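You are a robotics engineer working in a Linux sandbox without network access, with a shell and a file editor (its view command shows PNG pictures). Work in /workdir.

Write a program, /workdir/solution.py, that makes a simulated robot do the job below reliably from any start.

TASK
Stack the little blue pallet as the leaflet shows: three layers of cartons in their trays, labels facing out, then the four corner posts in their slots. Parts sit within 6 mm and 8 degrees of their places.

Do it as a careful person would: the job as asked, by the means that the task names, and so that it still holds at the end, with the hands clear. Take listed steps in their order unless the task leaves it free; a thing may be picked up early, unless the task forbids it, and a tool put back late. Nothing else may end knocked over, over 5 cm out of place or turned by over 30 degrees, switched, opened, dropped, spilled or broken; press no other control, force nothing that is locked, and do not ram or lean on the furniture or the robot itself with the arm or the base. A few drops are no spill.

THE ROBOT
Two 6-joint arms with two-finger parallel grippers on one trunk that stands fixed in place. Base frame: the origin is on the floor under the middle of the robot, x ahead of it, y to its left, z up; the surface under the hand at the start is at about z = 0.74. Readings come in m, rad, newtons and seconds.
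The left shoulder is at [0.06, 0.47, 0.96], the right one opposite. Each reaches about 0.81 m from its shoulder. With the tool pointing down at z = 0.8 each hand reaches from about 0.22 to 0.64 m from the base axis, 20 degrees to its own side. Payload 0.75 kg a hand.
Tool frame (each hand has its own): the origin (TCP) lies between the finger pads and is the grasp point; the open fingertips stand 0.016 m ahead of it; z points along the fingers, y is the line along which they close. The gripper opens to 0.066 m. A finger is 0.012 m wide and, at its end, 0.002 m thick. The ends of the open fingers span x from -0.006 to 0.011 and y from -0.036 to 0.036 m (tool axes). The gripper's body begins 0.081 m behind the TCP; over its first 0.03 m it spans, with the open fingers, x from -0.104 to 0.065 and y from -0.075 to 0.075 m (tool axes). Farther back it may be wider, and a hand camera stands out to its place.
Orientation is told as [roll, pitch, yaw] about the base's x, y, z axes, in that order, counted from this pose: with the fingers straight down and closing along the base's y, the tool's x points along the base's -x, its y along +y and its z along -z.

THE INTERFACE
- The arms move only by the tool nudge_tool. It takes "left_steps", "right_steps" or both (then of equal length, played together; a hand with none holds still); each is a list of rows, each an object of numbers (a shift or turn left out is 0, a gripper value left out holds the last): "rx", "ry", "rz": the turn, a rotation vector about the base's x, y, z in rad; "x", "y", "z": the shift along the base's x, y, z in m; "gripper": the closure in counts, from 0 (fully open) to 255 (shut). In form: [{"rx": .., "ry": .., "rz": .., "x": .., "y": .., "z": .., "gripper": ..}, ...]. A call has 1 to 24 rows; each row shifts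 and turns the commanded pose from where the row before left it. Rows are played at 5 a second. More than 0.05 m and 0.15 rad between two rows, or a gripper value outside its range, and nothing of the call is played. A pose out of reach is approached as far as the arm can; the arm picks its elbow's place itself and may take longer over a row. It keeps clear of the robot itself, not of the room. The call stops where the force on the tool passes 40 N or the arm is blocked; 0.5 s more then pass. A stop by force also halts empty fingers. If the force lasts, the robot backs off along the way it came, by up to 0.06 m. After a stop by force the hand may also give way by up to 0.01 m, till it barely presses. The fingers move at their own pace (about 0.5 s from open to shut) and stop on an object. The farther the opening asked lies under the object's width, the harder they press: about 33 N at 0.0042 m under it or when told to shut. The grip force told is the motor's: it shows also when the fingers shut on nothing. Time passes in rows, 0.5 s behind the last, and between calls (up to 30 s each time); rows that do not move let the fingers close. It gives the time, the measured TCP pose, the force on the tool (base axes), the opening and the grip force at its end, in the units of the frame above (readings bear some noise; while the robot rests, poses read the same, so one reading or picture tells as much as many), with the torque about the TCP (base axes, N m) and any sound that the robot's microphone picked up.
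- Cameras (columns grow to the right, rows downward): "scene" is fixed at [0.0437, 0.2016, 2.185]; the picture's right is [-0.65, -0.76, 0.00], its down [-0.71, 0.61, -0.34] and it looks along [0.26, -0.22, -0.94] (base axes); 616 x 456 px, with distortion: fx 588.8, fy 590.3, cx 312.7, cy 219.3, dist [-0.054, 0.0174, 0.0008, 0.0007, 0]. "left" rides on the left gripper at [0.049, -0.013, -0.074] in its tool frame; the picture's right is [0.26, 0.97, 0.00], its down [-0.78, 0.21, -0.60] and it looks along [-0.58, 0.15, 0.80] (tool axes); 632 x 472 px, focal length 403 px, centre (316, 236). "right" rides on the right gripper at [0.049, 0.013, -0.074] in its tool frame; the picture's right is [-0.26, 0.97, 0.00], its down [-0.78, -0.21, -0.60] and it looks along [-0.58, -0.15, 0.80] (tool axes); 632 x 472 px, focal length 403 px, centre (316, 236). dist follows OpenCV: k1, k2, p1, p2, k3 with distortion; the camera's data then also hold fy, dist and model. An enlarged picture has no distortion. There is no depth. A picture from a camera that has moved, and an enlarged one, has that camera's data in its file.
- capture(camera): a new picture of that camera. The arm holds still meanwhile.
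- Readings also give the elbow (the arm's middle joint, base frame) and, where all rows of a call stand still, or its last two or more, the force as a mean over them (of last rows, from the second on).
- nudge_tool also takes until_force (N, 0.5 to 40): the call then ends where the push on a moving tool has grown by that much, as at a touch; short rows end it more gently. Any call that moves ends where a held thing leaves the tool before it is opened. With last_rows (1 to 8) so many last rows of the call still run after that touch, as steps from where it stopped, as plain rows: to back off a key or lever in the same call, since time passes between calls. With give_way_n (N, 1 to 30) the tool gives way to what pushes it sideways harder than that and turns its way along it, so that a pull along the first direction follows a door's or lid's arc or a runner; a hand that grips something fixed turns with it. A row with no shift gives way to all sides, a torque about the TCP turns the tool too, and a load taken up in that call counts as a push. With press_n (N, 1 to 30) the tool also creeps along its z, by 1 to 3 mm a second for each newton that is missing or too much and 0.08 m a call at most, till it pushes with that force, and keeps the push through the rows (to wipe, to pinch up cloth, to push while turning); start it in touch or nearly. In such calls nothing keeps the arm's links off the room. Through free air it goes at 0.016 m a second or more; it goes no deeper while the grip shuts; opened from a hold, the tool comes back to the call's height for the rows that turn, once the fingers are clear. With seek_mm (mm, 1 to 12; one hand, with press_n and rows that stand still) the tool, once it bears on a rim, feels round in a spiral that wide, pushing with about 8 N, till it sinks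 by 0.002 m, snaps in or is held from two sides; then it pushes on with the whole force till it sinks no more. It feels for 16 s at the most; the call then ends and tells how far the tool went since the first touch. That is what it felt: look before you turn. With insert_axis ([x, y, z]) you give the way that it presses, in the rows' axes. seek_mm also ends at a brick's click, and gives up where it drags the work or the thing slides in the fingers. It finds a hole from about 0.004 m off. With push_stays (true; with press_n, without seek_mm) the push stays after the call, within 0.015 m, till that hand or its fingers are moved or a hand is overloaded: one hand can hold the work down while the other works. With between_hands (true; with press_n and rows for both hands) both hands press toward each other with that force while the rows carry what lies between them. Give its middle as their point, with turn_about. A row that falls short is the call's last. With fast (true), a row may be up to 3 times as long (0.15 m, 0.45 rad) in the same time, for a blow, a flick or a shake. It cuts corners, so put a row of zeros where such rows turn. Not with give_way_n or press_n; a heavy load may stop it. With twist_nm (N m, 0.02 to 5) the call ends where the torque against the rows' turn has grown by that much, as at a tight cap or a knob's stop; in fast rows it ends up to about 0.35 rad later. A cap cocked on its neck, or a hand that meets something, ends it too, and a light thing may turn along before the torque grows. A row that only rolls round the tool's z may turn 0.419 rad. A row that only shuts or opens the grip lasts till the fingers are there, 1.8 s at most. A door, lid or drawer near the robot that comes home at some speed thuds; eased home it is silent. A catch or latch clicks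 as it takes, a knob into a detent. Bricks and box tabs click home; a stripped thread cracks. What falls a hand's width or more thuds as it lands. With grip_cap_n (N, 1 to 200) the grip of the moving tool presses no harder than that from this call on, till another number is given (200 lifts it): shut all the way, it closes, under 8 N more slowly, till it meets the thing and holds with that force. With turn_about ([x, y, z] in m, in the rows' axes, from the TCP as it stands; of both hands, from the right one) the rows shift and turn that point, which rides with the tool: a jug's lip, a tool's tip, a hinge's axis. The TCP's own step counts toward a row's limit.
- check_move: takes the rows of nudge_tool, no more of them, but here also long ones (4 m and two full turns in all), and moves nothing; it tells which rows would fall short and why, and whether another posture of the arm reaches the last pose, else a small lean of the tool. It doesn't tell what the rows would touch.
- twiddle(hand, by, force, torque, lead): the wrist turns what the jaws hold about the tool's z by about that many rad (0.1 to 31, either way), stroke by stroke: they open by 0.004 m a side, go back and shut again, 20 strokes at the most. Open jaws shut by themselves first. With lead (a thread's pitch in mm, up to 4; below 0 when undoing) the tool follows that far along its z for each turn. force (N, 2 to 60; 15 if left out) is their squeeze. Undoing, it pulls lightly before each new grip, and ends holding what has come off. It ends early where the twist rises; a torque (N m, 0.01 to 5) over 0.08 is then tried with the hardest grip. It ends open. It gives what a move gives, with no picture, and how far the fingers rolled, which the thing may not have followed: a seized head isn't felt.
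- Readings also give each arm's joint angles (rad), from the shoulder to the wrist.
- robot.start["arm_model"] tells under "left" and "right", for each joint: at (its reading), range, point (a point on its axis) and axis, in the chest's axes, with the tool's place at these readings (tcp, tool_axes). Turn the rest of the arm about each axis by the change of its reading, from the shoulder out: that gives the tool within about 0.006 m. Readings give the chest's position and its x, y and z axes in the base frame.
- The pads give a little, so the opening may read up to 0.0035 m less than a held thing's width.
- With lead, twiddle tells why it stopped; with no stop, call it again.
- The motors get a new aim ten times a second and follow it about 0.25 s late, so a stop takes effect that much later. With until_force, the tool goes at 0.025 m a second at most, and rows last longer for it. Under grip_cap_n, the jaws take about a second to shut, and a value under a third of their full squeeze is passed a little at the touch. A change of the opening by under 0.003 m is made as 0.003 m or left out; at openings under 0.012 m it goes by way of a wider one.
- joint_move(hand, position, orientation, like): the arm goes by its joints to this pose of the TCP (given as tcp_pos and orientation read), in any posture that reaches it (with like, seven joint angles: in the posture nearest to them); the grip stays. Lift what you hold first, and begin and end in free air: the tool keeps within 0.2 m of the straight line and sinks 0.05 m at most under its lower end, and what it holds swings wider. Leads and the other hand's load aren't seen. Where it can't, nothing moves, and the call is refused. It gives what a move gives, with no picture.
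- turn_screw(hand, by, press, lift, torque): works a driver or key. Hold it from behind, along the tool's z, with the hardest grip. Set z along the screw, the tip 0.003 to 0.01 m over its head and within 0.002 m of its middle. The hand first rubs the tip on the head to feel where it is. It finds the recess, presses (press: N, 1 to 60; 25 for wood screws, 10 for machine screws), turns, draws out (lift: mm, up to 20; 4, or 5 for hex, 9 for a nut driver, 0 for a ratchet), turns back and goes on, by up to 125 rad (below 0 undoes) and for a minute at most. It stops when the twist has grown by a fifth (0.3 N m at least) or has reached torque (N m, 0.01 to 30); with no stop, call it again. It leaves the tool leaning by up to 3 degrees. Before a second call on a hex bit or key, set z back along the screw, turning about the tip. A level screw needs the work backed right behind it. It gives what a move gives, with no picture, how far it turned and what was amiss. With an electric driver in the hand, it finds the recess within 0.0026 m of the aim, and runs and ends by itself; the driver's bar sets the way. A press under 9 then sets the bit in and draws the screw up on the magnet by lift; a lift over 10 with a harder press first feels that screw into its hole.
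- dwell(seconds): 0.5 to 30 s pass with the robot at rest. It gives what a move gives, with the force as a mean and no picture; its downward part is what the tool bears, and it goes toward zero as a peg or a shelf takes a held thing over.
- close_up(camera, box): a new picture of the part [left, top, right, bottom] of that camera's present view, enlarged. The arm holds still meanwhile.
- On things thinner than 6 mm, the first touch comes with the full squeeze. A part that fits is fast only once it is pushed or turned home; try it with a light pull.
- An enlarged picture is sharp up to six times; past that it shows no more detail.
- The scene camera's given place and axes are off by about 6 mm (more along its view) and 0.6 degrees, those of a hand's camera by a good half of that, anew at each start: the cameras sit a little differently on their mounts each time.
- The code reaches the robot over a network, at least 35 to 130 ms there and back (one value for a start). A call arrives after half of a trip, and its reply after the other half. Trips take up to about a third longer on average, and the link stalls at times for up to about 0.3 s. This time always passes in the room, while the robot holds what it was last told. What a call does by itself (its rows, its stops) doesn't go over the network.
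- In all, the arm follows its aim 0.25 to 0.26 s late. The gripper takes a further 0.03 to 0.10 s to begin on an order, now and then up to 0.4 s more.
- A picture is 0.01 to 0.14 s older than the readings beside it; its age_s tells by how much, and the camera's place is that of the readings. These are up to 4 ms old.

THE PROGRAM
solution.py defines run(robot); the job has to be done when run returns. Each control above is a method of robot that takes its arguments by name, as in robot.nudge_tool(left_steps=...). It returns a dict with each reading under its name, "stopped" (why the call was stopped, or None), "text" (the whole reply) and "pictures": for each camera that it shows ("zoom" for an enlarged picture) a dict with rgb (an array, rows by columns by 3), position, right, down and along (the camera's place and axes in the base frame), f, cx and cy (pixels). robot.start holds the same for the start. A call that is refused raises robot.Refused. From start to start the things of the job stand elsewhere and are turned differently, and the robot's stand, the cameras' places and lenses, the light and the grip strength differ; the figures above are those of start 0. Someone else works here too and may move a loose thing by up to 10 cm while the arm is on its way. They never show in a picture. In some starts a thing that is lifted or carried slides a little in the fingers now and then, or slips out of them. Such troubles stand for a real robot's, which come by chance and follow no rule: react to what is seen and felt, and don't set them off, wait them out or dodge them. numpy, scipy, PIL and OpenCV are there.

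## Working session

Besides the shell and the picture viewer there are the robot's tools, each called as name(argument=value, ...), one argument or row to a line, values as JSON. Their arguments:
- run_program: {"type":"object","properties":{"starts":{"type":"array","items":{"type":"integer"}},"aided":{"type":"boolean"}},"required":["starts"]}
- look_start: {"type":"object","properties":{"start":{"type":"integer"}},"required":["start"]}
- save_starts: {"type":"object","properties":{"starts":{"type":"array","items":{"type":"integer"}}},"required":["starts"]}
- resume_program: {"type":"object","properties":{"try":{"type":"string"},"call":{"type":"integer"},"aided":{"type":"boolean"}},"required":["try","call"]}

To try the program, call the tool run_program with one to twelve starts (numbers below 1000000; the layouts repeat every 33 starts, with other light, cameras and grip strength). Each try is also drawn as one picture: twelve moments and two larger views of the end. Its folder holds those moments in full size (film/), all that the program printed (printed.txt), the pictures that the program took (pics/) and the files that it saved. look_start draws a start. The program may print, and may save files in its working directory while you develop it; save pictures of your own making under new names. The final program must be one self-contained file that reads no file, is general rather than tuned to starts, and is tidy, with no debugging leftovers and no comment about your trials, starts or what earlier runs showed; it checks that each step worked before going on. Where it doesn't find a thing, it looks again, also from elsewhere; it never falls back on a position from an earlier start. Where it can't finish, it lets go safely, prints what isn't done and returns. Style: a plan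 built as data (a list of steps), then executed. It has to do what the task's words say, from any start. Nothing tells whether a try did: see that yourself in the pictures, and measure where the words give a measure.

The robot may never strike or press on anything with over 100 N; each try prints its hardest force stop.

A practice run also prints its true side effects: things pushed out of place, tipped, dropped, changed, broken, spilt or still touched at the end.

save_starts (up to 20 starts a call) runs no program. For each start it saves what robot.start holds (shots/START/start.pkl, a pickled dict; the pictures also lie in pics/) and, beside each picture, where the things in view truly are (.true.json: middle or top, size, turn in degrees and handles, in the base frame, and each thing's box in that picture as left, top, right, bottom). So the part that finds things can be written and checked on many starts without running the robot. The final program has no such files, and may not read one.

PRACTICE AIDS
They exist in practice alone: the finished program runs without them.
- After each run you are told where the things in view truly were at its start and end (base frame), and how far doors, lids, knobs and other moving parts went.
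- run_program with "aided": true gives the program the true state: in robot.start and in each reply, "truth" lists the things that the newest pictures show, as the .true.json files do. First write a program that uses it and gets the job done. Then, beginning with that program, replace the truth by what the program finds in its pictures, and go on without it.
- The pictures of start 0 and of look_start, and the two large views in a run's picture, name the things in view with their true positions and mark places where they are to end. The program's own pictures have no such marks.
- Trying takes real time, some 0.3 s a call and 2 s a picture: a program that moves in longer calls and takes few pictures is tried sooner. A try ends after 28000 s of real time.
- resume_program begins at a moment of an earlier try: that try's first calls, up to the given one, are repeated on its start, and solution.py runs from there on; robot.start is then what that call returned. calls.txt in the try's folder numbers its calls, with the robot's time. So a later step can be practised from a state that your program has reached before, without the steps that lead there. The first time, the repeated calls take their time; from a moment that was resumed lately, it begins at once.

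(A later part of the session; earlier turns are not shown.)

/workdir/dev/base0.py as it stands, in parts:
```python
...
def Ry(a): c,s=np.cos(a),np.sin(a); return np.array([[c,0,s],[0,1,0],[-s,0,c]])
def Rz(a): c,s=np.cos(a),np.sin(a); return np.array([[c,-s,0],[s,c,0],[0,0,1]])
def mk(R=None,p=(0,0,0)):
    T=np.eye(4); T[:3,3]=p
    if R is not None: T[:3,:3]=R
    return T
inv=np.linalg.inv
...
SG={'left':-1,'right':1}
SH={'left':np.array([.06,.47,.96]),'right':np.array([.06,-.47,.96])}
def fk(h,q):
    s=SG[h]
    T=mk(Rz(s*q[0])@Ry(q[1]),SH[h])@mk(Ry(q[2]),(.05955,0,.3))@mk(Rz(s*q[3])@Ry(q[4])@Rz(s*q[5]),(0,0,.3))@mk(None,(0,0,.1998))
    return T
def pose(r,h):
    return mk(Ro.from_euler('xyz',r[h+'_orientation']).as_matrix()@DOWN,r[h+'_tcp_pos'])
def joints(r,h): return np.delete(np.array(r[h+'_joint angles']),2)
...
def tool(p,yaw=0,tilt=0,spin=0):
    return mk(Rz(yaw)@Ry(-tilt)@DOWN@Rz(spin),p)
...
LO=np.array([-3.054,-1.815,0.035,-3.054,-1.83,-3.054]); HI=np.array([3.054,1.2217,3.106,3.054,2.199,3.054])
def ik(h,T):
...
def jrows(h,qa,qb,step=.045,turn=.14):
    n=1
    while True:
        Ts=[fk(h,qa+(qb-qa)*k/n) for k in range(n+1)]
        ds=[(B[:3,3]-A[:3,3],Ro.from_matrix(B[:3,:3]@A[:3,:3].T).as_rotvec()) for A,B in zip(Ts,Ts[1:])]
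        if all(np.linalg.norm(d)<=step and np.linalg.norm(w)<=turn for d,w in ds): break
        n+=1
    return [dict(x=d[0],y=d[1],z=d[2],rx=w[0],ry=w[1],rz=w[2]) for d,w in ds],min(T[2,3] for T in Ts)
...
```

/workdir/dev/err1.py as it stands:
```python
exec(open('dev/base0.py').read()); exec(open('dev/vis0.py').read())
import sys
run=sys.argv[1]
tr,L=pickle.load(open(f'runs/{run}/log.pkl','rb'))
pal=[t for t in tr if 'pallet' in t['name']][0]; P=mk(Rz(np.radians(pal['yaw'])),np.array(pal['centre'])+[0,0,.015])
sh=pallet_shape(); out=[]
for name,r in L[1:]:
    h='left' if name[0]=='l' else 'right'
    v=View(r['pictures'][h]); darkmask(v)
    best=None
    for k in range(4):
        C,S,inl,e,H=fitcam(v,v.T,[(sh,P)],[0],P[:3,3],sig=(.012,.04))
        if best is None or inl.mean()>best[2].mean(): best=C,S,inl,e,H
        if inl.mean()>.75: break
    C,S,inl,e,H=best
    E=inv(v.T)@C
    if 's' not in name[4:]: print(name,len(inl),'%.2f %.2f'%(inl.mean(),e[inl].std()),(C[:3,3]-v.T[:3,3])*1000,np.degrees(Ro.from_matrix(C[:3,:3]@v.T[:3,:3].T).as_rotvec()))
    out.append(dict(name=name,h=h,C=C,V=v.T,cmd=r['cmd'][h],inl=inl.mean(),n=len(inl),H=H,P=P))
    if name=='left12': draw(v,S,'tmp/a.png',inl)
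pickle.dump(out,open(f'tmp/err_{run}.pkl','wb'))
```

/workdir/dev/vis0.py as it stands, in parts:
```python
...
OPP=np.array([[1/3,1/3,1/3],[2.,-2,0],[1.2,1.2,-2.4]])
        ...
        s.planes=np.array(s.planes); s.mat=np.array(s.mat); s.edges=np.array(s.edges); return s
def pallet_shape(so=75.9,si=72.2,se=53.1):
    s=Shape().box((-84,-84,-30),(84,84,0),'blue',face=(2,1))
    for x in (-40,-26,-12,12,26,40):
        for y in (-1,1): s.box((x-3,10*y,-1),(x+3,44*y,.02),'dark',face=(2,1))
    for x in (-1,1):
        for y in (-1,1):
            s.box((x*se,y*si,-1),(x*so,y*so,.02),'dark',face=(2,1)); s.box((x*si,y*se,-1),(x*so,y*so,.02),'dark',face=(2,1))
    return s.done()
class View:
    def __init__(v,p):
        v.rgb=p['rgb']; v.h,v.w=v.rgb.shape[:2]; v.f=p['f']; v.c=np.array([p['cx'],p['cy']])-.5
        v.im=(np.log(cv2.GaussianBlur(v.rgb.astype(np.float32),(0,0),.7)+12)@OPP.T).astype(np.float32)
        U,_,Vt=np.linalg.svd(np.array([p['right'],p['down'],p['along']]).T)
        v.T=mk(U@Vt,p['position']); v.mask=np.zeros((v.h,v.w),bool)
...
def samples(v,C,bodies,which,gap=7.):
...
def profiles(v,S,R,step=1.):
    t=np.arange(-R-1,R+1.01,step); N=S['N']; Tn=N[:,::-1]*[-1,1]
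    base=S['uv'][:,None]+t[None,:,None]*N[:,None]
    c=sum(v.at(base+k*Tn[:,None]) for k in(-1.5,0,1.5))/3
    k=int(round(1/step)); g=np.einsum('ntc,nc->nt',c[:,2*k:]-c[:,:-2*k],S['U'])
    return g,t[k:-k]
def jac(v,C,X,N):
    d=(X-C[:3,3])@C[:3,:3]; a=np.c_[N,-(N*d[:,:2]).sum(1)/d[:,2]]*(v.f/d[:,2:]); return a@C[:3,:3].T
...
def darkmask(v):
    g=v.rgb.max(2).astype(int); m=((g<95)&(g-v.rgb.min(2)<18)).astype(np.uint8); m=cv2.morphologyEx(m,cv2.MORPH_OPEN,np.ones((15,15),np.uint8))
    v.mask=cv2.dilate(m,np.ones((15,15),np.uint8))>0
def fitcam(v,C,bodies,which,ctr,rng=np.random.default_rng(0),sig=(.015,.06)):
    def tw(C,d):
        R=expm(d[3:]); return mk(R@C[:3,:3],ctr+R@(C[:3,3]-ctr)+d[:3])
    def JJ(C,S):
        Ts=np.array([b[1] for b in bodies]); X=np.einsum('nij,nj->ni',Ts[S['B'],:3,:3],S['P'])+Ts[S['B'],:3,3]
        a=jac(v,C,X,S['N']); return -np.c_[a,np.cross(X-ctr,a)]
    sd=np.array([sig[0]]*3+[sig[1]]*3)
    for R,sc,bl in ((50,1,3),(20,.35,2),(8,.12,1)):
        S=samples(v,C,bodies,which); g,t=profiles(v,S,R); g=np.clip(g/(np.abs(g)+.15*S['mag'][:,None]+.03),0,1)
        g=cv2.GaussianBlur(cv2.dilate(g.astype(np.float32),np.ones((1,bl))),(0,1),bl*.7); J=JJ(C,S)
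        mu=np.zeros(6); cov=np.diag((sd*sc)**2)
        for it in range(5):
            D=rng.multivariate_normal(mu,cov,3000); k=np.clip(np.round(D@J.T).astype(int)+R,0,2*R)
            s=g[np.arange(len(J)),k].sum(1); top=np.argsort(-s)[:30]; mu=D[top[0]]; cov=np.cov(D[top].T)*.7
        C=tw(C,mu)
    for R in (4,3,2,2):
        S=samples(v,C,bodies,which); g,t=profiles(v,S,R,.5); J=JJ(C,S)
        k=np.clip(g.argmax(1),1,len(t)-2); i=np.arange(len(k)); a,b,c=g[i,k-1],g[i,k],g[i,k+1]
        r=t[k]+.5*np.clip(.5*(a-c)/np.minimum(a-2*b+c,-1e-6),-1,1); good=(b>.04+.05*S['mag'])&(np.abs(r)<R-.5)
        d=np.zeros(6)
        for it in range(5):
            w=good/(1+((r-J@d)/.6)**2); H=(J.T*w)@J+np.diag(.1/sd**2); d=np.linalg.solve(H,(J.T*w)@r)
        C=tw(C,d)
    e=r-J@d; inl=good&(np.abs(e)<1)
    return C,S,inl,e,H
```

View /workdir/tmp/b.png

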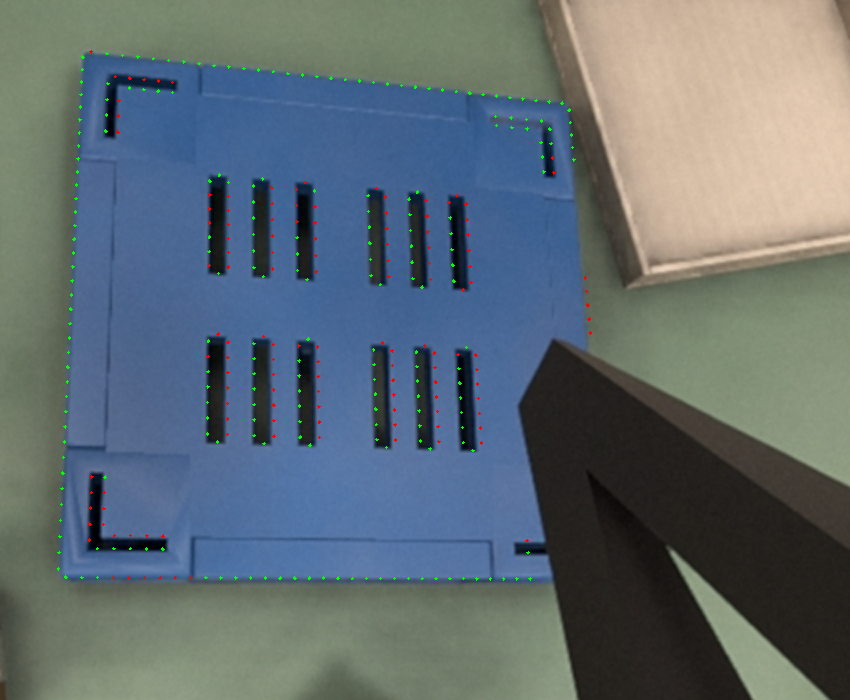

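```bash
cd /workdir; python3 - <<'E'
s=open('dev/vis0.py').read()
s=s.replace("v.im=(np.log(cv2.GaussianBlur(v.rgb.astype(np.float32),(0,0),.7)+12)@OPP.T).astype(np.float32)","v.im=cv2.GaussianBlur(v.rgb.astype(np.float32),(0,0),.6)+12")
s=s.replace("""    k=int(round(1/step)); g=np.einsum('ntc,nc->nt',c[:,2*k:]-c[:,:-2*k],S['U'])
""","""    k=int(round(1/step)); W=S['U']@OPP
    if step<1: c=c/c.mean(1,keepdims=True)
    else: c=np.log(c)
    g=np.einsum('ntc,nc->nt',c[:,2*k:]-c[:,:-2*k],W)
""")
s=s.replace("e=r-J@d; inl=good&(np.abs(e)<1)","e=r-J@d; inl=good&(np.abs(e)<1); S['e']=e; S['a']=jac(v,C,S['P']@bodies[0][1][:3,:3].T+bodies[0][1][:3,3],S['N']); S['good']=good")
open('dev/vis0.py','w').write(s)
s=open('dev/err1.py').read()
s=s.replace("out.append(dict(","out.append(dict(S=S,")
open('dev/err1.py','w').write(s)
E
export OMP_NUM_THREADS=1 OPENBLAS_NUM_THREADS=1; (python3 dev/err1.py 006_start3 | awk 'NR%8==0') & python3 dev/err1.py 006_start7 | awk 'NR%8==0'; wait
cat > dev/err2.py <<'E'
exec(open('dev/base0.py').read()); exec(open('dev/vis0.py').read())
sh=pallet_shape()
out=pickle.load(open('tmp/err_006_start3.pkl','rb'))+pickle.load(open('tmp/err_006_start7.pkl','rb'))
from collections import defaultdict
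acc=defaultdict(list)
for o in out:
    S=o['S']; al=S['a']@o['P'][:3,:3]
    for j,e,a,g,p in zip(S['E'],S['e'],al,S['good'],S['P']):
        if not g: continue
        d=sh.edges[j,1]-sh.edges[j,0]; ax=1 if abs(d[0])>0 else 0
        acc[(ax,round(abs(p[ax])*1000,1))].append(e/a[ax]*1000*np.sign(p[ax]))
for k in sorted(acc): print(k,len(acc[k]),'%.2f'%np.median(acc[k]))
E
python3 dev/err2.py | sed 's/np.float64//'
```

```text
left7 281 0.68 0.33 [ 2.0477  8.6943 -2.203 ] [-1.4583  2.6813  1.1296]
left15 421 0.81 0.43 [ 5.8205 10.4916  3.2836] [-2.2148  2.7206  0.7141]
left23 308 0.89 0.49 [5.4844 7.4503 4.0939] [-0.3155  2.9797  0.9743]
left31 266 0.74 0.45 [ 8.8929  8.4654 -0.1952] [0.8539 2.6033 2.6641]
right3 370 0.93 0.50 [  6.8275 -10.4442  -0.0008] [-0.5428  2.8116  0.4391]
right11 329 0.91 0.39 [ 9.5895 -6.0483  7.2178] [2.985  1.6701 1.7694]
right19 322 0.97 0.44 [  5.3674 -12.3659  -4.2324] [-1.0919  2.469  -1.1578]
right27 329 0.93 0.43 [ 6.5858 -7.5213  4.0845] [1.0423 2.3089 0.6245]
right35 355 0.88 0.42 [ 9.509  -6.8047  6.1612] [1.883  3.3145 1.7568]
left7 373 0.78 0.46 [ 5.6624 -3.2384 -0.8557] [ 0.0714 -0.395  -0.6646]
left15 344 0.69 0.43 [ 1.338  -1.1119 -4.8214] [-0.288   0.1567 -0.0961]
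left23 321 0.75 0.46 [ 6.626  -3.3663  0.9081] [ 0.0724 -0.4357 -0.4802]
left31 314 0.69 0.44 [ 5.8706 -0.0918 -3.1926] [-0.3775  0.2846 -0.4915]
right3 324 0.64 0.41 [-0.8694  2.977   6.0644] [ 3.8184 -0.1841 -3.3168]
right11 408 0.85 0.42 [-8.1292  1.1411  0.107 ] [ 0.7795 -0.5566 -4.039 ]
right19 288 0.68 0.45 [-5.826   7.8126 -1.818 ] [ 3.2534 -0.9051 -2.9424]
right27 268 0.73 0.36 [-9.4957  2.8554 -5.1281] [ 2.5571 -1.539  -3.3891]
right35 310 0.62 0.46 [-5.6917  1.6747 -0.2001] [ 3.3664 -1.4036 -0.8427]
(0, (9.0)) 6184 0.23
(0, (15.0)) 6072 -0.20
(0, (23.0)) 5875 0.27
(0, (29.0)) 6145 -0.17
(0, (37.0)) 5624 0.35
(0, (43.0)) 6271 -0.11
(0, (53.1)) 80 0.44
(0, (72.2)) 2367 0.40
(0, (75.9)) 2446 0.15
(0, (84.0)) 13506 -0.05
(1, (10.0)) 2053 0.36
(1, (44.0)) 1940 -0.24
(1, (53.1)) 84 0.30
(1, (72.2)) 2407 0.36
(1, (75.9)) 2354 0.14
(1, (84.0)) 12760 -0.02
```

```bash
cd /workdir; export OMP_NUM_THREADS=1 OPENBLAS_NUM_THREADS=1; cat > dev/err3.py <<'E'
exec(open('dev/base0.py').read()); exec(open('dev/vis0.py').read())
from collections import defaultdict
sh=pallet_shape()
for run in ('006_start3','006_start7'):
  out=pickle.load(open(f'tmp/err_{run}.pkl','rb')); L=dict(pickle.load(open(f'runs/{run}/log.pkl','rb'))[1])
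  for h in SG:
   for gam in (1,2.2,3):
    acc=defaultdict(list); Hs=np.zeros((4,4)); bs=np.zeros(4); es=[]
    for o in out:
        if o['h']!=h or 's' in o['name'][4:]: continue
        v=View(L[o['name']]['pictures'][h]); darkmask(v); C=o['C']; P=o['P']
        v.im=cv2.GaussianBlur(((v.rgb.astype(np.float32)+12)/255)**gam,(0,0),.6)
        S=samples(v,C,[(sh,P)],[0]); R=3; g,t=profiles(v,S,R,.5); g/=gam
        X=S['P']@P[:3,:3].T+P[:3,3]; a=jac(v,C,X,S['N']); J=-np.c_[a,np.cross(X-P[:3,3],a)]
        k=np.clip(g.argmax(1),1,len(t)-2); i=np.arange(len(k)); A,b,c=g[i,k-1],g[i,k],g[i,k+1]
        r=t[k]+.5*np.clip(.5*(A-c)/np.minimum(A-2*b+c,-1e-6),-1,1); good=(b>.04+.05*S['mag'])&(np.abs(r)<R-.5)
        d=np.zeros(6)
        for it in range(8):
            w=good/(1+((r-J@d)/.8)**2); H=(J.T*w)@J; d=np.linalg.solve(H,(J.T*w)@r)
        e=r-J@d; al=a@P[:3,:3]; es.append(e[good])
        x=(S['uv']-v.c); rr=(x*S['N']).sum(1); K=np.c_[rr,rr*(x**2).sum(1)/v.f**2,S['N']]
        K=K-J@np.linalg.solve(H,(J.T*w)@K); Hs+=(K.T*w)@K; bs+=(K.T*w)@e
        for j,e,a,g,p in zip(S['E'],e,al,good,S['P']):
            if not g: continue
            d=sh.edges[j,1]-sh.edges[j,0]; ax=1 if abs(d[0])>0 else 0
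            acc[round(abs(p[ax])*1000,1)].append(e/a[ax]*1000*np.sign(p[ax]))
    es=np.concatenate(es)
    print(run,h,gam,'mad %.2f'%np.median(np.abs(es)),' '.join('%g:%.2f'%(k,np.median(acc[k])) for k in sorted(acc)),np.linalg.solve(Hs,bs))
E
python3 dev/err3.py
```

```text
006_start3 left 1 mad 0.46 9:0.35 10:0.32 15:-0.32 23:0.38 29:-0.27 37:0.42 43:-0.22 44:-0.20 53.1:0.57 72.2:0.42 75.9:0.25 84:-0.05 [-0.0031 -0.007   0.0593  1.4238]
006_start3 left 2.2 mad 0.26 9:-0.12 10:-0.20 15:0.21 23:-0.07 29:0.24 37:-0.06 43:0.32 44:0.24 53.1:0.17 72.2:0.21 75.9:0.80 84:-0.10 [-0.001  -0.0121  0.4683  2.014 ]
006_start3 left 3 mad 0.41 9:-0.34 10:-0.40 15:0.43 23:-0.27 29:0.45 37:-0.25 43:0.53 44:0.45 53.1:0.04 72.2:0.12 75.9:0.99 84:-0.09 [ 0.0012 -0.0102  0.5577  1.9059]
006_start3 right 1 mad 0.36 9:0.26 10:0.32 15:-0.23 23:0.28 29:-0.22 37:0.33 43:-0.17 44:-0.16 53.1:0.41 72.2:0.43 75.9:0.21 84:-0.06 [-0.0062 -0.0057 -0.7066 -0.2801]
006_start3 right 2.2 mad 0.24 9:-0.10 10:-0.01 15:0.15 23:-0.04 29:0.16 37:-0.01 43:0.21 44:0.15 53.1:0.26 72.2:0.25 75.9:0.73 84:-0.13 [-0.0071 -0.0107  0.062   0.5971]
006_start3 right 3 mad 0.34 9:-0.27 10:-0.15 15:0.32 23:-0.21 29:0.34 37:-0.17 43:0.40 44:0.30 53.1:0.17 72.2:0.17 75.9:0.88 84:-0.11 [-0.0048 -0.0112  0.4788  1.1525]
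006_start7 left 1 mad 0.47 9:0.32 10:0.46 15:-0.30 23:0.38 29:-0.24 37:0.46 43:-0.20 44:-0.30 53.1:0.59 72.2:0.41 75.9:0.31 84:-0.06 [-0.0078 -0.0042 -0.2027 -1.0188]
006_start7 left 2.2 mad 0.25 9:-0.13 10:-0.10 15:0.16 23:-0.06 29:0.16 37:-0.05 43:0.23 44:0.13 53.1:0.24 72.2:0.15 75.9:0.71 84:-0.13 [-0.006  -0.0082 -0.0061  0.6932]
006_start7 left 3 mad 0.42 9:-0.35 10:-0.30 15:0.40 23:-0.26 29:0.40 37:-0.23 43:0.47 44:0.33 53.1:0.11 72.2:0.05 75.9:0.92 84:-0.10 [-0.0033 -0.0084  0.151   0.9299]
006_start7 right 1 mad 0.41 9:0.30 10:0.51 15:-0.25 23:0.36 29:-0.25 37:0.43 43:-0.20 44:-0.30 53.1:0.56 72.2:0.40 75.9:0.37 84:-0.07 [-0.0064  0.0008  0.132  -1.2655]
006_start7 right 2.2 mad 0.22 9:-0.07 10:-0.05 15:0.10 23:-0.02 29:0.11 37:-0.00 43:0.19 44:0.14 53.1:0.24 72.2:0.19 75.9:0.68 84:-0.13 [-0.0068 -0.0057  0.3031 -0.0233]
006_start7 right 3 mad 0.39 9:-0.31 10:-0.28 15:0.35 23:-0.24 29:0.38 37:-0.22 43:0.46 44:0.36 53.1:0.15 72.2:0.08 75.9:0.90 84:-0.11 [-0.0047 -0.0069  0.1066  0.5444]
```

```bash
cd /workdir; export OMP_NUM_THREADS=1 OPENBLAS_NUM_THREADS=1; python3 - <<'E'
s=open('dev/vis0.py').read()
s=s.replace("v.im=cv2.GaussianBlur(v.rgb.astype(np.float32),(0,0),.6)+12","v.im=cv2.GaussianBlur((v.rgb.astype(np.float32)+12)**2,(0,0),.6)")
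s=s.replace("c[:,:-2*k],W)","c[:,:-2*k],W)/2").replace("so=75.9,si=72.2,se=53.1","so=76.6,si=72.4,se=53.4")
open('dev/vis0.py','w').write(s)
E
(python3 dev/err1.py 006_start3 | awk 'NR%16==0') & python3 dev/err1.py 006_start7 | awk 'NR%16==0'; wait
cat > dev/mount.py <<'E'
exec(open('dev/base0.py').read())
M={}
for h in SG:
    Xs=[]
    for s in range(33):
        d=pickle.load(open(f'shots/{s}/start.pkl','rb')); p=d['pictures'][h]
        m=d['arm_model'][h]
        T=mk(np.array(m['tool_axes']).T,np.array(m['tcp'])+d['chest position'])
        Xs.append(inv(pose(d,h))@mk(np.array([p['right'],p['down'],p['along']]).T,p['position']))
    Xs=np.array(Xs); print(h,Xs.mean(0),Xs.std(0)[:3],sep='\n'); X=Xs.mean(0); U,_,V=np.linalg.svd(X[:3,:3]); X[:3,:3]=U@V; M[h]=X
pickle.dump(M,open('tmp/mount.pkl','wb'))
E
python3 dev/mount.py
```

```text
left15 346 0.94 0.35 [ 1.9491 -2.0065 -4.1528] [-0.0066  0.1999 -0.3556]
left31 312 0.92 0.38 [ 5.9454 -0.4905 -3.019 ] [-0.3113  0.3099 -0.4896]
right11 408 0.91 0.32 [-8.2239  0.8972  0.8545] [ 0.6707 -0.4937 -4.0862]
right27 267 0.99 0.25 [-9.4306  6.0418 -3.7396] [ 1.96   -1.5256 -3.4157]
left15 423 0.98 0.30 [5.4461 9.5424 3.8377] [-1.9524  2.6173  0.75  ]
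left31 266 0.88 0.45 [8.8226 9.1025 0.1701] [0.6812 2.6156 2.6632]
right11 331 0.96 0.35 [10.4891 -6.3276  6.2322] [3.1593 1.8658 1.8056]
right27 327 0.97 0.35 [ 7.3426 -7.7291  3.8253] [1.1147 2.4796 0.6721]
left
[[ 0.2561 -0.7756 -0.5768  0.0486]
 [ 0.9666  0.2054  0.153  -0.0129]
 [-0.0002 -0.5968  0.8024 -0.0736]
 [ 0.      0.      0.      1.    ]]
[[0.0011 0.0006 0.0008 0.0003]
 [0.0003 0.001  0.0011 0.0002]
 [0.0009 0.0008 0.0006 0.0002]]
right
[[-0.2561 -0.7757 -0.5768  0.0487]
 [ 0.9666 -0.2056 -0.1527  0.013 ]
 [-0.0002 -0.5967  0.8025 -0.0736]
 [ 0.      0.      0.      1.    ]]
[[0.0011 0.0005 0.0007 0.0007]
 [0.0003 0.001  0.001  0.0006]
 [0.0009 0.0006 0.0005 0.0003]]
```

```bash
cd /workdir; export OMP_NUM_THREADS=1 OPENBLAS_NUM_THREADS=1; cat > dev/err4.py <<'E'
exec(open('dev/base0.py').read())
from scipy.optimize import least_squares
M=pickle.load(open('tmp/mount.pkl','rb'))
def expm(w): return Ro.from_rotvec(w).as_matrix()
def frames(h,q):
    s=SG[h]; T=mk(None,SH[h]); out=[]
    for i,(ax,off) in enumerate([(2,(0,0,0)),(1,(0,0,0)),(1,(.05955,0,.3)),(2,(0,0,.3)),(1,(0,0,0)),(2,(0,0,0))]):
        T=T@mk(Rz(s*q[i]) if ax==2 else Ry(q[i]),off); out.append((T[:3,3].copy(),T[:3,ax]*(s if ax==2 else 1),T))
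    return out
def grav(h,q):
    F=frames(h,q); masses=[(1,.8,(.02,0,.2)),(2,.32,(0,0,.1)),(3,.41,(0,0,-.05)),(4,.11,(0,0,.04)),(5,.65,(-.01,0,.08))]
    tau=np.zeros(6)
    for k,m,c in masses:
        X=(F[k][2]@np.r_[c,1])[:3]
        for j in range(k+1): tau[j]+=F[j][1]@np.cross(X-F[j][0],[0,0,-9.81*m])
    return tau
for run in ('006_start3','006_start7'):
  out=pickle.load(open(f'tmp/err_{run}.pkl','rb'))
  for h in SG:
    O=[o for o in out if o['h']==h]
    for o in O:
        LO[:]=-9;HI[:]=9
        o['q']=ik(h,o['V']@inv(M[h])); o['tau']=grav(h,o['q'])
    for i,o in enumerate(O): o['dir']=np.sign(o['cmd']-O[i-1]['cmd']) if i else np.zeros(6); o['lag']=o['cmd']-o['q']
    big=[o for o in O if 's' not in o['name'][4:] and o['inl']>.75]
    def res(x,mode,OO=big):
        r=[]
        for o in OO:
            dq=x[:6].copy()
            if 'g' in mode: dq+=x[15:21]*o['tau']
            if 'b' in mode: dq+=x[21:27]*o['dir']
            if 's' in mode: dq+=x[27:33]*np.tanh(o['tau']/.05)
            if 'k' in mode: dq+=x[33:39]*np.sin(o['q'])+x[39:45]*np.cos(o['q'])
            C=fk(h,o['q']+dq)@M[h]@mk(expm(x[9:12]),x[6:9])
            P=o['P']@mk(Rz(x[14]),(x[12],x[13],0))
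            E=(inv(P)@C)@inv(inv(o['P'])@o['C'])
            r.append(np.r_[E[:3,3]*1000/.5,np.degrees(Ro.from_matrix(E[:3,:3]).as_rotvec())/.2])
        return np.array(r)
    sd=np.r_[[.05]*6,[.004]*3,[.008]*3,.0005,.0005,.006,[.02]*6,[.02]*12,[.02]*12]
    for mode in ('','g','gb','gs','gk','gbsk'):
        f=least_squares(lambda x:np.r_[res(x,mode).ravel(),x/sd],np.zeros(45),x_scale=sd)
        r=res(f.x,mode); x=f.x
        print(run,h,mode.ljust(4),'mm',(r[:,:3].std(0)*.5).round(2),'deg',(r[:,3:].std(0)*.2).round(2))
        if mode in('gbsk',): print('   off',np.degrees(x[:6]).round(2),'mnt',(x[6:9]*1000).round(1),np.degrees(x[9:12]).round(2),'\n   g',np.degrees(x[15:21]).round(2),'b',np.degrees(x[21:27]).round(2),'s',np.degrees(x[27:33]).round(2),'\n   k',np.degrees(x[33:45]).round(2))
    lag=np.array([o['lag']*o['dir'] for o in big]); print('   lag',np.degrees(np.median(lag,0)).round(2),np.degrees(lag.std(0)).round(2))
E
python3 dev/err4.py
```

```text
006_start3 left      mm [0.29 0.34 0.33] deg [0.14 0.14 0.07]
006_start3 left g    mm [0.3  0.33 0.33] deg [0.13 0.13 0.07]
006_start3 left gb   mm [0.28 0.31 0.31] deg [0.13 0.13 0.07]
006_start3 left gs   mm [0.28 0.33 0.33] deg [0.13 0.13 0.07]
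006_start3 left gk   mm [0.29 0.3  0.32] deg [0.13 0.12 0.07]
006_start3 left gbsk mm [0.25 0.27 0.31] deg [0.13 0.12 0.07]
   off [-1.15  0.05 -0.38  2.52  1.46  0.07] mnt [1.  1.6 1. ] [ 0.03 -0.02 -0.03] 
   g [-0.   -0.07  0.09  0.11 -0.29  0.  ] b [ 0.01 -0.02 -0.02 -0.03 -0.    0.01] s [ 0.    0.01 -0.06  0.02  0.06  0.04] 
   k [-0.2   0.53  0.12  0.23  0.21 -0.02 -0.05 -0.02 -0.09  0.1   0.1  -0.06]
   lag [0.11 0.54 0.56 0.72 0.29 0.26] [0.28 1.25 1.65 1.12 1.61 1.15]
006_start3 right      mm [0.32 0.32 0.37] deg [0.16 0.15 0.06]
006_start3 right g    mm [0.31 0.29 0.37] deg [0.17 0.14 0.06]
006_start3 right gb   mm [0.25 0.25 0.36] deg [0.16 0.14 0.06]
006_start3 right gs   mm [0.31 0.29 0.36] deg [0.17 0.14 0.06]
006_start3 right gk   mm [0.31 0.26 0.36] deg [0.16 0.14 0.06]
006_start3 right gbsk mm [0.25 0.24 0.35] deg [0.16 0.13 0.06]
   off [-1.25 -0.6   0.06  3.31  1.75 -2.28] mnt [-0.5  3.3 -2.9] [-0.26  0.11  0.01] 
   g [ 0.    0.15 -0.16 -0.1  -0.26  0.  ] b [ 0.01  0.01  0.   -0.03 -0.02 -0.02] s [-0.   -0.1   0.01 -0.02  0.02  0.1 ] 
   k [-0.3  -0.71 -0.01 -0.07  0.16 -0.02 -0.17  0.11 -0.11  0.14  0.01  0.02]
   lag [-0.17  0.01 -0.07 -0.02  1.05  0.5 ] [0.33 1.18 1.39 0.95 2.36 0.87]
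006_start7 left      mm [1.08 0.91 0.64] deg [0.22 0.29 0.21]
006_start7 left g    mm [1.04 0.94 0.59] deg [0.23 0.27 0.2 ]
006_start7 left gb   mm [0.89 0.66 0.54] deg [0.17 0.19 0.17]
006_start7 left gs   mm [1.03 0.94 0.59] deg [0.23 0.27 0.21]
006_start7 left gk   mm [1.04 0.83 0.58] deg [0.24 0.25 0.17]
006_start7 left gbsk mm [0.81 0.56 0.51] deg [0.19 0.18 0.16]
   off [-1.34  1.77 -0.22  0.47  0.06 -0.63] mnt [1.  2.3 5.5] [-0.08  0.04  0.03] 
   g [ 0.   -0.25 -0.03 -0.21  0.61  0.01] b [-0.04  0.01 -0.01 -0.29 -0.05 -0.05] s [-0.    0.28 -0.04  0.07 -0.05  0.13] 
   k [ 0.82  0.53  0.43  0.17 -0.14 -0.14  0.74 -0.68  0.5  -0.35 -0.02  0.09]
   lag [-0.12  0.93  0.67  0.84 -0.01  0.32] [0.39 1.12 1.68 1.36 1.83 1.38]
006_start7 right      mm [0.7  0.76 0.69] deg [0.21 0.2  0.21]
006_start7 right g    mm [0.74 0.74 0.7 ] deg [0.19 0.18 0.19]
006_start7 right gb   mm [0.65 0.59 0.7 ] deg [0.16 0.16 0.16]
006_start7 right gs   mm [0.73 0.74 0.7 ] deg [0.19 0.18 0.19]
006_start7 right gk   mm [0.69 0.68 0.65] deg [0.18 0.17 0.18]
006_start7 right gbsk mm [0.57 0.52 0.63] deg [0.15 0.14 0.14]
   off [-0.1  -0.66  1.21  0.14 -2.66  2.86] mnt [ 1.8 -3.5  1.1] [ 0.18 -0.06  0.02] 
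   g [ 0.   -0.14 -0.12  0.65  0.54 -0.01] b [ 0.01 -0.02 -0.06 -0.13 -0.06 -0.08] s [ 0.   -0.11  0.19 -0.14  0.01 -0.08] 
   k [ 0.36  1.07 -0.55 -0.36  0.18 -0.03  0.25  0.67  0.27  0.5   0.37  0.05]
   lag [-0.14  0.68  0.35 -0.32  0.12 -0.08] [0.32 0.92 1.52 1.83 1.31 1.68]
```

```bash
cd /workdir; export OMP_NUM_THREADS=1 OPENBLAS_NUM_THREADS=1; cat > dev/err5.py <<'E'
src=open('dev/err4.py').read().split("for run in")[0]; exec(src)
np.set_printoptions(precision=2,suppress=True,linewidth=200,formatter={'float':lambda x:'%5.2f'%x})
run='006_start7'; h='left'
out=pickle.load(open(f'tmp/err_{run}.pkl','rb')); L=dict(pickle.load(open(f'runs/{run}/log.pkl','rb'))[1])
O=[o for o in out if o['h']==h]; LO[:]=-9;HI[:]=9
for o in O: o['q']=ik(h,o['V']@inv(M[h]))
def res(x):
    r=[]
    for o in O:
        C=fk(h,o['q']+x[:6])@M[h]@mk(expm(x[9:12]),x[6:9]); P=o['P']@mk(Rz(x[14]),(x[12],x[13],0))
        E=(inv(P)@C)@inv(inv(o['P'])@o['C']); r.append(np.r_[E[:3,3]*1000/.5,np.degrees(Ro.from_matrix(E[:3,:3]).as_rotvec())/.2])
    return np.array(r)
sd=np.r_[[.05]*6,[.004]*3,[.008]*3,.0005,.0005,.006]
f=least_squares(lambda x:np.r_[res(x).ravel(),x/sd],np.zeros(15),x_scale=sd,loss='soft_l1'); r=res(f.x)
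for i,o in enumerate(O[:36]):
    print(o['name'].ljust(9),'dcmd',np.degrees(o['cmd']-O[i-1]['cmd']).clip(-9.9,9.9),'lag',np.degrees(o['cmd']-o['q']),'res',r[i,:3]*.5,'%.2f'%o['inl'],L[o['name']]['pictures'][h]['age_s'])
E
python3 dev/err5.py
```

```text
left0     dcmd [-9.90 -9.90  9.90  9.90 -7.20 -9.90] lag [ 0.21 -2.11  3.74 -0.75 -4.16  0.08] res [ 3.14  0.90 -1.02] 0.99 0.136
left1     dcmd [ 9.90  6.75 -9.18 -9.90  5.62 -9.90] lag [-0.14 -2.20  4.17 -0.85 -3.87  1.48] res [-0.71  1.10  0.11] 0.99 0.105
left2     dcmd [-9.90 -5.50  9.90  9.90 -9.90  9.90] lag [ 0.35 -1.65  0.42 -1.50 -1.05  1.52] res [ 0.62  0.21 -0.17] 0.90 0.109
left3     dcmd [ 1.58  5.19 -9.90 -4.78  9.90 -9.90] lag [ 0.40 -1.51  2.49 -1.20 -2.34 -0.28] res [-0.07  0.88 -0.98] 0.92 0.113
left4     dcmd [-3.52 -9.90  9.90  9.90 -9.90  9.90] lag [ 0.10 -0.75 -0.65 -0.91  0.23  1.48] res [-0.14  0.07 -0.55] 0.89 0.111
left5     dcmd [-5.01  9.90 -9.90 -9.90  9.90 -9.90] lag [ 0.52 -0.10  0.05 -1.47 -1.21  0.87] res [-0.93  0.39 -0.49] 0.92 0.121
left6     dcmd [ 9.90  9.90  1.68 -9.90 -9.90 -9.90] lag [-0.15 -0.14  1.48 -2.20 -2.52  1.56] res [ 0.76  0.67  0.56] 0.94 0.112
left7     dcmd [-9.90 -6.73  1.24  9.90  9.43  9.90] lag [ 0.40 -1.61  0.35 -0.91 -1.36  1.06] res [ 0.57 -0.14  0.17] 0.87 0.117
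left8     dcmd [-5.45 -3.90  9.90  9.90 -9.90 -9.02] lag [ 0.58 -1.62  0.75 -0.56 -1.91  0.75] res [-1.24 -0.38  0.36] 0.89 0.123
left9s0   dcmd [-0.57 -0.57  0.57  0.57  0.57 -0.57] lag [ 0.29 -1.58  0.80 -0.25 -1.89  0.34] res [-1.25 -1.28  0.40] 0.88 0.13
left9s1   dcmd [ 0.11 -0.11 -0.11  0.11 -0.11  0.11] lag [ 0.48 -1.37  0.36 -0.83 -1.89  0.77] res [-0.79 -0.92  0.77] 0.89 0.127
left9s2   dcmd [ 0.57  0.57 -0.57  0.57 -0.57  0.57] lag [ 0.97 -0.75 -0.26 -0.81 -1.97  1.34] res [-0.45 -0.96  0.62] 0.89 0.134
left9s3   dcmd [-0.29 -0.29  0.29 -0.29 -0.29 -0.29] lag [ 0.60 -1.03  0.06 -1.04 -1.84  1.02] res [-1.13 -0.33  0.72] 0.91 0.131
left9s4   dcmd [ 0.29  0.29 -0.29 -0.29 -0.29  0.29] lag [ 0.86 -0.72 -0.23 -1.28 -1.92  1.07] res [-0.95 -1.12  0.62] 0.92 0.104
left9s5   dcmd [-0.11  0.11 -0.11  0.11  0.11  0.11] lag [ 0.74 -0.59 -0.33 -1.17 -1.77  1.19] res [-0.61 -0.97  0.33] 0.89 0.134
left9s6   dcmd [-0.29 -0.29  0.29 -0.29 -0.29 -0.29] lag [ 0.48 -0.86 -0.08 -1.02 -2.03  0.99] res [-1.05 -1.00  0.15] 0.91 0.108
left9s7   dcmd [ 1.15 -1.15  1.15 -1.15  1.15  1.15] lag [ 0.75 -1.47  0.67 -1.11 -1.89  1.06] res [-0.08 -2.30  0.68] 0.88 0.115
left9     dcmd [ 9.90  9.90 -9.90 -9.90  9.90  9.90] lag [ 0.67  0.53 -1.41 -1.53  0.35  1.01] res [-0.98  1.53 -0.54] 0.87 0.118
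left10    dcmd [-9.90 -9.90  9.90  9.90  5.61 -9.90] lag [ 0.42 -1.79  0.64 -0.35 -0.62 -0.02] res [ 1.93 -0.85  0.71] 0.86 0.121
left11    dcmd [ 9.90  3.54  2.27 -9.90 -9.90  9.90] lag [ 0.27  0.53 -0.13 -1.99 -0.85  1.97] res [ 1.37  1.37 -0.67] 0.90 0.124
left12    dcmd [ 9.90 -9.54  9.90 -9.90 -9.86 -9.90] lag [-0.15 -1.75  1.52 -3.05 -2.42  2.85] res [-0.32  0.73 -0.32] 0.97 0.127
left13    dcmd [-9.90 -9.90  9.90  9.90  0.33  9.90] lag [ 0.40 -0.86  0.69 -1.22 -1.81  1.62] res [ 1.17 -0.33  0.69] 0.88 0.117
left14    dcmd [ 5.52  9.90 -9.90 -9.90  9.90  9.90] lag [ 0.76  0.37 -0.65 -1.38 -0.52  1.09] res [-0.45  1.07  0.12] 0.96 0.122
left15    dcmd [ 9.90  5.69  9.90 -9.90 -9.90 -9.90] lag [ 0.37 -0.30  2.06 -2.56 -2.11  1.98] res [ 0.66  0.67  0.29] 0.94 0.13
left16    dcmd [-9.90 -9.41  1.93  9.90  9.90  9.90] lag [ 0.42 -1.95  1.35 -1.10 -1.48  0.92] res [ 1.71 -0.95  0.95] 0.92 0.13
left17    dcmd [ 9.90  9.90 -9.90 -9.90 -9.90  9.90] lag [ 0.05  1.16 -2.49 -1.20  0.93  0.92] res [ 0.81  0.54 -0.34] 0.86 0.109
left18s0  dcmd [-0.11 -0.11  0.11  0.11  0.11  0.11] lag [ 0.07  0.90 -2.09 -0.68  1.01  0.63] res [-0.39  0.87  0.22] 0.84 0.115
left18s1  dcmd [-0.29  0.29  0.29  0.29  0.29 -0.29] lag [-0.03  0.84 -1.87 -0.53  0.95  0.31] res [ 0.00  0.14 -0.08] 0.84 0.112
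left18s2  dcmd [ 0.29 -0.29 -0.29 -0.29  0.29 -0.29] lag [ 0.27  0.56 -2.14 -0.70  1.07  0.28] res [ 0.11  0.03 -0.00] 0.88 0.119
left18s3  dcmd [-0.57  0.57  0.57  0.57  0.57 -0.57] lag [-0.05  1.06 -1.77 -0.35  1.50  0.09] res [-0.42  0.10 -0.55] 0.86 0.126
left18s4  dcmd [ 0.29 -0.29  0.29  0.29  0.29  0.29] lag [ 0.27  0.78 -1.90 -0.48  1.54  0.51] res [-0.25 -0.73 -0.49] 0.86 0.123
left18s5  dcmd [-0.11  0.11  0.11  0.11  0.11  0.11] lag [ 0.12  0.89 -1.85 -0.65  1.25  0.78] res [ 0.43 -0.30 -0.24] 0.88 0.13
left18s6  dcmd [-0.57  0.57 -0.57  0.57 -0.57  0.57] lag [ 0.06  0.98 -2.13 -0.49  0.59  0.72] res [ 0.23  0.44  0.15] 0.89 0.126
left18s7  dcmd [ 1.15 -1.15 -1.15 -1.15  1.15 -1.15] lag [ 0.47 -0.09 -2.86 -1.03  1.62  0.54] res [ 2.01 -1.33  0.41] 0.88 0.133
left18    dcmd [-9.90  4.31 -9.90  9.90  9.90  1.51] lag [ 0.27  1.41 -3.47 -0.18  1.93  0.64] res [ 0.50 -0.51  0.87] 0.97 0.137
left19    dcmd [-5.12 -3.29  9.90  9.90 -9.90  9.90] lag [-0.44 -1.11 -0.78  1.87  0.33 -0.95] res [-0.31  0.69 -0.70] 0.97 0.135
```

```bash
cd /workdir; cat > dev/e3.py <<'E'
np.set_printoptions(precision=2,suppress=True,linewidth=200,formatter={'float':lambda x:'%5.2f'%x})
def run(robot):
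    cmd={h:ik(h,pose(robot.start,h)) for h in SG}
    h='right'
    def show(tag,r):
        P=pose(r,h); T=fk(h,cmd[h])
        print(tag.ljust(8),'%.1f'%r['clock'],'lag',np.degrees(cmd[h]-joints(r,h)),'mm',(P[:3,3]-T[:3,3])*1000,'F',r[h+'_force'])
    def goq(q,tag='go'):
        rows,_=jrows(h,cmd[h],q)
        for i in range(0,len(rows),24):
            r=robot.nudge_tool(**{h+'_steps':rows[i:i+24]})
        cmd[h]=q; show(tag,r)
        return r
    def settle():
        show('dwell',robot.dwell(seconds=.5)); show('dwell2',robot.dwell(seconds=2)); show('zero',robot.nudge_tool(right_steps=[{'x':0}]))
    T=tool([.5,-.1,.9],.6,.5)
    goq(ik(h,T)); settle()
    goq(ik(h,tool([.3,-.5,1.0]))); settle()
    goq(ik(h,T)); settle()
    for ax in (0,2):
      for d in [2]*5+[-2]*8:
        T[ax,3]+=d*1e-3; goq(ik(h,T),f'{ax}:{d}')
      settle()
    T[2,3]+=.1; goq(ik(h,T),'up'); settle()
    T[2,3]-=.1; goq(ik(h,T),'down'); settle()
E
cat dev/base0.py dev/e3.py > solution.py
```

```text
(no output)
```

run_program(
  starts=[7],
)

```text
start 7: the program ran to its end; ended at 61 s after 52 calls; force stops 0; side effects: none; picture: runs/007_start7/film.png
truly, at the start (base frame, m): model pallet middle [0.51, -0.022, 0.755], turned -99.0 degrees; layer tray middle [0.571, 0.208, 0.747], turned -88.0 degrees; small carton middle [0.502, -0.46, 0.76], turned 92.0 degrees; small carton middle [0.342, 0.004, 0.76], turned -53.0 degrees; small carton middle [0.466, 0.41, 0.76], turned -80.0 degrees; small carton middle [0.37, 0.398, 0.76], turned 98.0 degrees; layer tray middle [0.595, -0.209, 0.747], turned -86.0 degrees; small carton middle [0.46, -0.315, 0.76], turned 49.0 degrees; small carton middle [0.386, -0.527, 0.76], turned -151.0 degrees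; small carton middle [0.352, -0.384, 0.76], turned 135.0 degrees; small carton middle [0.356, -0.249, 0.76], turned -74.0 degrees; layer tray middle [0.65, 0.408, 0.747], turned 23.0 degrees; small carton middle [0.43, 0.246, 0.76], turned -101.0 degrees; small carton middle [0.337, 0.218, 0.76], turned 43.0 degrees; small carton middle [0.42, 0.137, 0.76], turned -90.0 degrees; small carton middle [0.304, 0.112, 0.76], turned -3.0 degrees
truly, at the end (base frame, m): model pallet middle [0.51, -0.022, 0.755], turned -99.0 degrees; layer tray middle [0.571, 0.208, 0.747], turned -88.0 degrees; small carton middle [0.502, -0.46, 0.76], turned 92.0 degrees; small carton middle [0.342, 0.004, 0.76], turned -53.0 degrees; small carton middle [0.466, 0.41, 0.76], turned -80.0 degrees; small carton middle [0.37, 0.398, 0.76], turned 98.0 degrees; layer tray middle [0.595, -0.209, 0.747], turned -86.0 degrees; small carton middle [0.46, -0.315, 0.76], turned 49.0 degrees; small carton middle [0.386, -0.527, 0.76], turned -151.0 degrees; small carton middle [0.352, -0.384, 0.76], turned 135.0 degrees; small carton middle [0.356, -0.249, 0.76], turned -74.0 degrees; layer tray middle [0.65, 0.408, 0.747], turned 23.0 degrees; small carton middle [0.43, 0.246, 0.76], turned -101.0 degrees; small carton middle [0.337, 0.218, 0.76], turned 43.0 degrees; small carton middle [0.42, 0.137, 0.76], turned -90.0 degrees; small carton middle [0.304, 0.112, 0.76], turned -3.0 degrees
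6] mm [-2.90 -2.80 -13.40] F [6.4, 5.3, -1.1]
zero     35.9 lag [ 0.36 -0.97 -0.62 -1.57  0.11  1.66] mm [-3.00 -2.90 -13.30] F [5.7, 4.7, -1.9]
2:2      36.6 lag [ 0.36 -1.12 -0.77 -1.54  0.41  1.61] mm [-3.00 -2.90 -15.20] F [4.8, 3.9, -2.6]
2:2      37.4 lag [ 0.36 -1.16 -0.92 -1.50  0.32  1.56] mm [-3.60 -3.40 -16.50] F [1.5, 1.1, -2.9]
2:2      38.1 lag [ 0.36 -1.19 -1.08 -1.46  0.34  1.52] mm [-4.30 -3.90 -18.40] F [1.1, 1.7, -2.7]
2:2      38.9 lag [ 0.36 -1.16 -1.24 -1.43  0.47  1.47] mm [-4.70 -4.30 -19.20] F [1.1, 1.1, -4.1]
2:2      39.6 lag [ 0.36 -1.08 -1.41 -1.39  0.43  1.43] mm [-4.90 -4.80 -19.00] F [1.5, 0.3, -3.7]
2:-2     40.4 lag [ 0.36 -0.94 -1.13 -1.43  0.13  1.47] mm [-4.80 -4.70 -16.60] F [1.7, -0.2, -3.0]
2:-2     41.1 lag [ 0.36 -0.79 -0.97 -1.46  0.05  1.52] mm [-4.30 -4.10 -13.90] F [1.6, 1.8, -1.0]
2:-2     41.9 lag [ 0.36 -0.58 -0.81 -1.50  0.15  1.56] mm [-3.40 -3.10 -11.30] F [5.3, 3.2, -0.1]
2:-2     42.6 lag [ 0.36 -0.43 -0.65 -1.54  0.01  1.61] mm [-3.10 -2.80 -9.00] F [1.7, 1.7, 0.3]
2:-2     43.4 lag [ 0.36 -0.28 -0.62 -1.57  0.11  1.66] mm [-2.30 -2.10 -6.80] F [5.3, 3.2, 0.0]
2:-2     44.1 lag [ 0.36 -0.13 -0.52 -1.61  0.04  1.82] mm [-1.90 -1.70 -4.50] F [3.1, 1.7, 1.3]
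2:-2     44.8 lag [ 0.36  0.03 -0.49 -1.65  0.02  1.75] mm [-1.80 -1.60 -2.80] F [3.6, 2.6, 1.2]
2:-2     45.6 lag [ 0.36  0.19 -0.58 -1.68  0.01  1.80] mm [-1.80 -1.70 -1.70] F [1.8, 2.1, 1.6]
dwell    46.7 lag [ 0.36  0.19 -0.58 -1.68  0.01  1.80] mm [-1.90 -1.80 -1.90] F [2.3, 2.2, 1.5]
dwell2   49.2 lag [ 0.36  0.19 -0.63 -1.68  0.12  1.80] mm [-2.30 -1.90 -2.40] F [2.4, 0.3, 1.0]
zero     50.0 lag [ 0.36  0.19 -0.63 -1.68  0.12  1.80] mm [-2.30 -1.90 -2.60] F [1.1, 1.3, 0.7]
up       51.1 lag [ 0.25 -1.07 -1.34 -1.10  0.54  0.92] mm [-2.30 -1.70 -19.40] F [0.1, 0.4, -3.2]
dwell    52.2 lag [ 0.25 -1.07 -1.22 -1.10  0.37  1.04] mm [-2.60 -1.80 -18.40] F [0.7, -0.2, -3.3]
dwell2   54.7 lag [ 0.25 -1.01 -1.17 -1.10  0.37  1.04] mm [-2.50 -1.60 -17.10] F [3.3, 2.4, -3.1]
zero     55.5 lag [ 0.25 -1.01 -1.17 -1.10  0.37  1.04] mm [-2.50 -1.60 -16.80] F [2.9, 2.1, -1.9]
down     56.6 lag [ 0.36  0.82 -0.86 -1.57  0.12  1.69] mm [-2.10 -2.00  2.60] F [-0.2, 1.6, 2.6]
dwell    57.7 lag [ 0.36  0.82 -0.98 -1.57  0.35  1.69] mm [-2.30 -2.00  2.30] F [0.8, 0.2, 2.1]
dwell2   60.2 lag [ 0.36  0.70 -0.98 -1.57  0.35  1.69] mm [-2.70 -2.10  1.50] F [0.5, 0.4, 2.2]
zero     61.0 lag [ 0.36  0.70 -1.03 -1.57  0.35  1.69] mm [-2.80 -2.10  1.30] F [0.2, 0.2, 1.4]
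```

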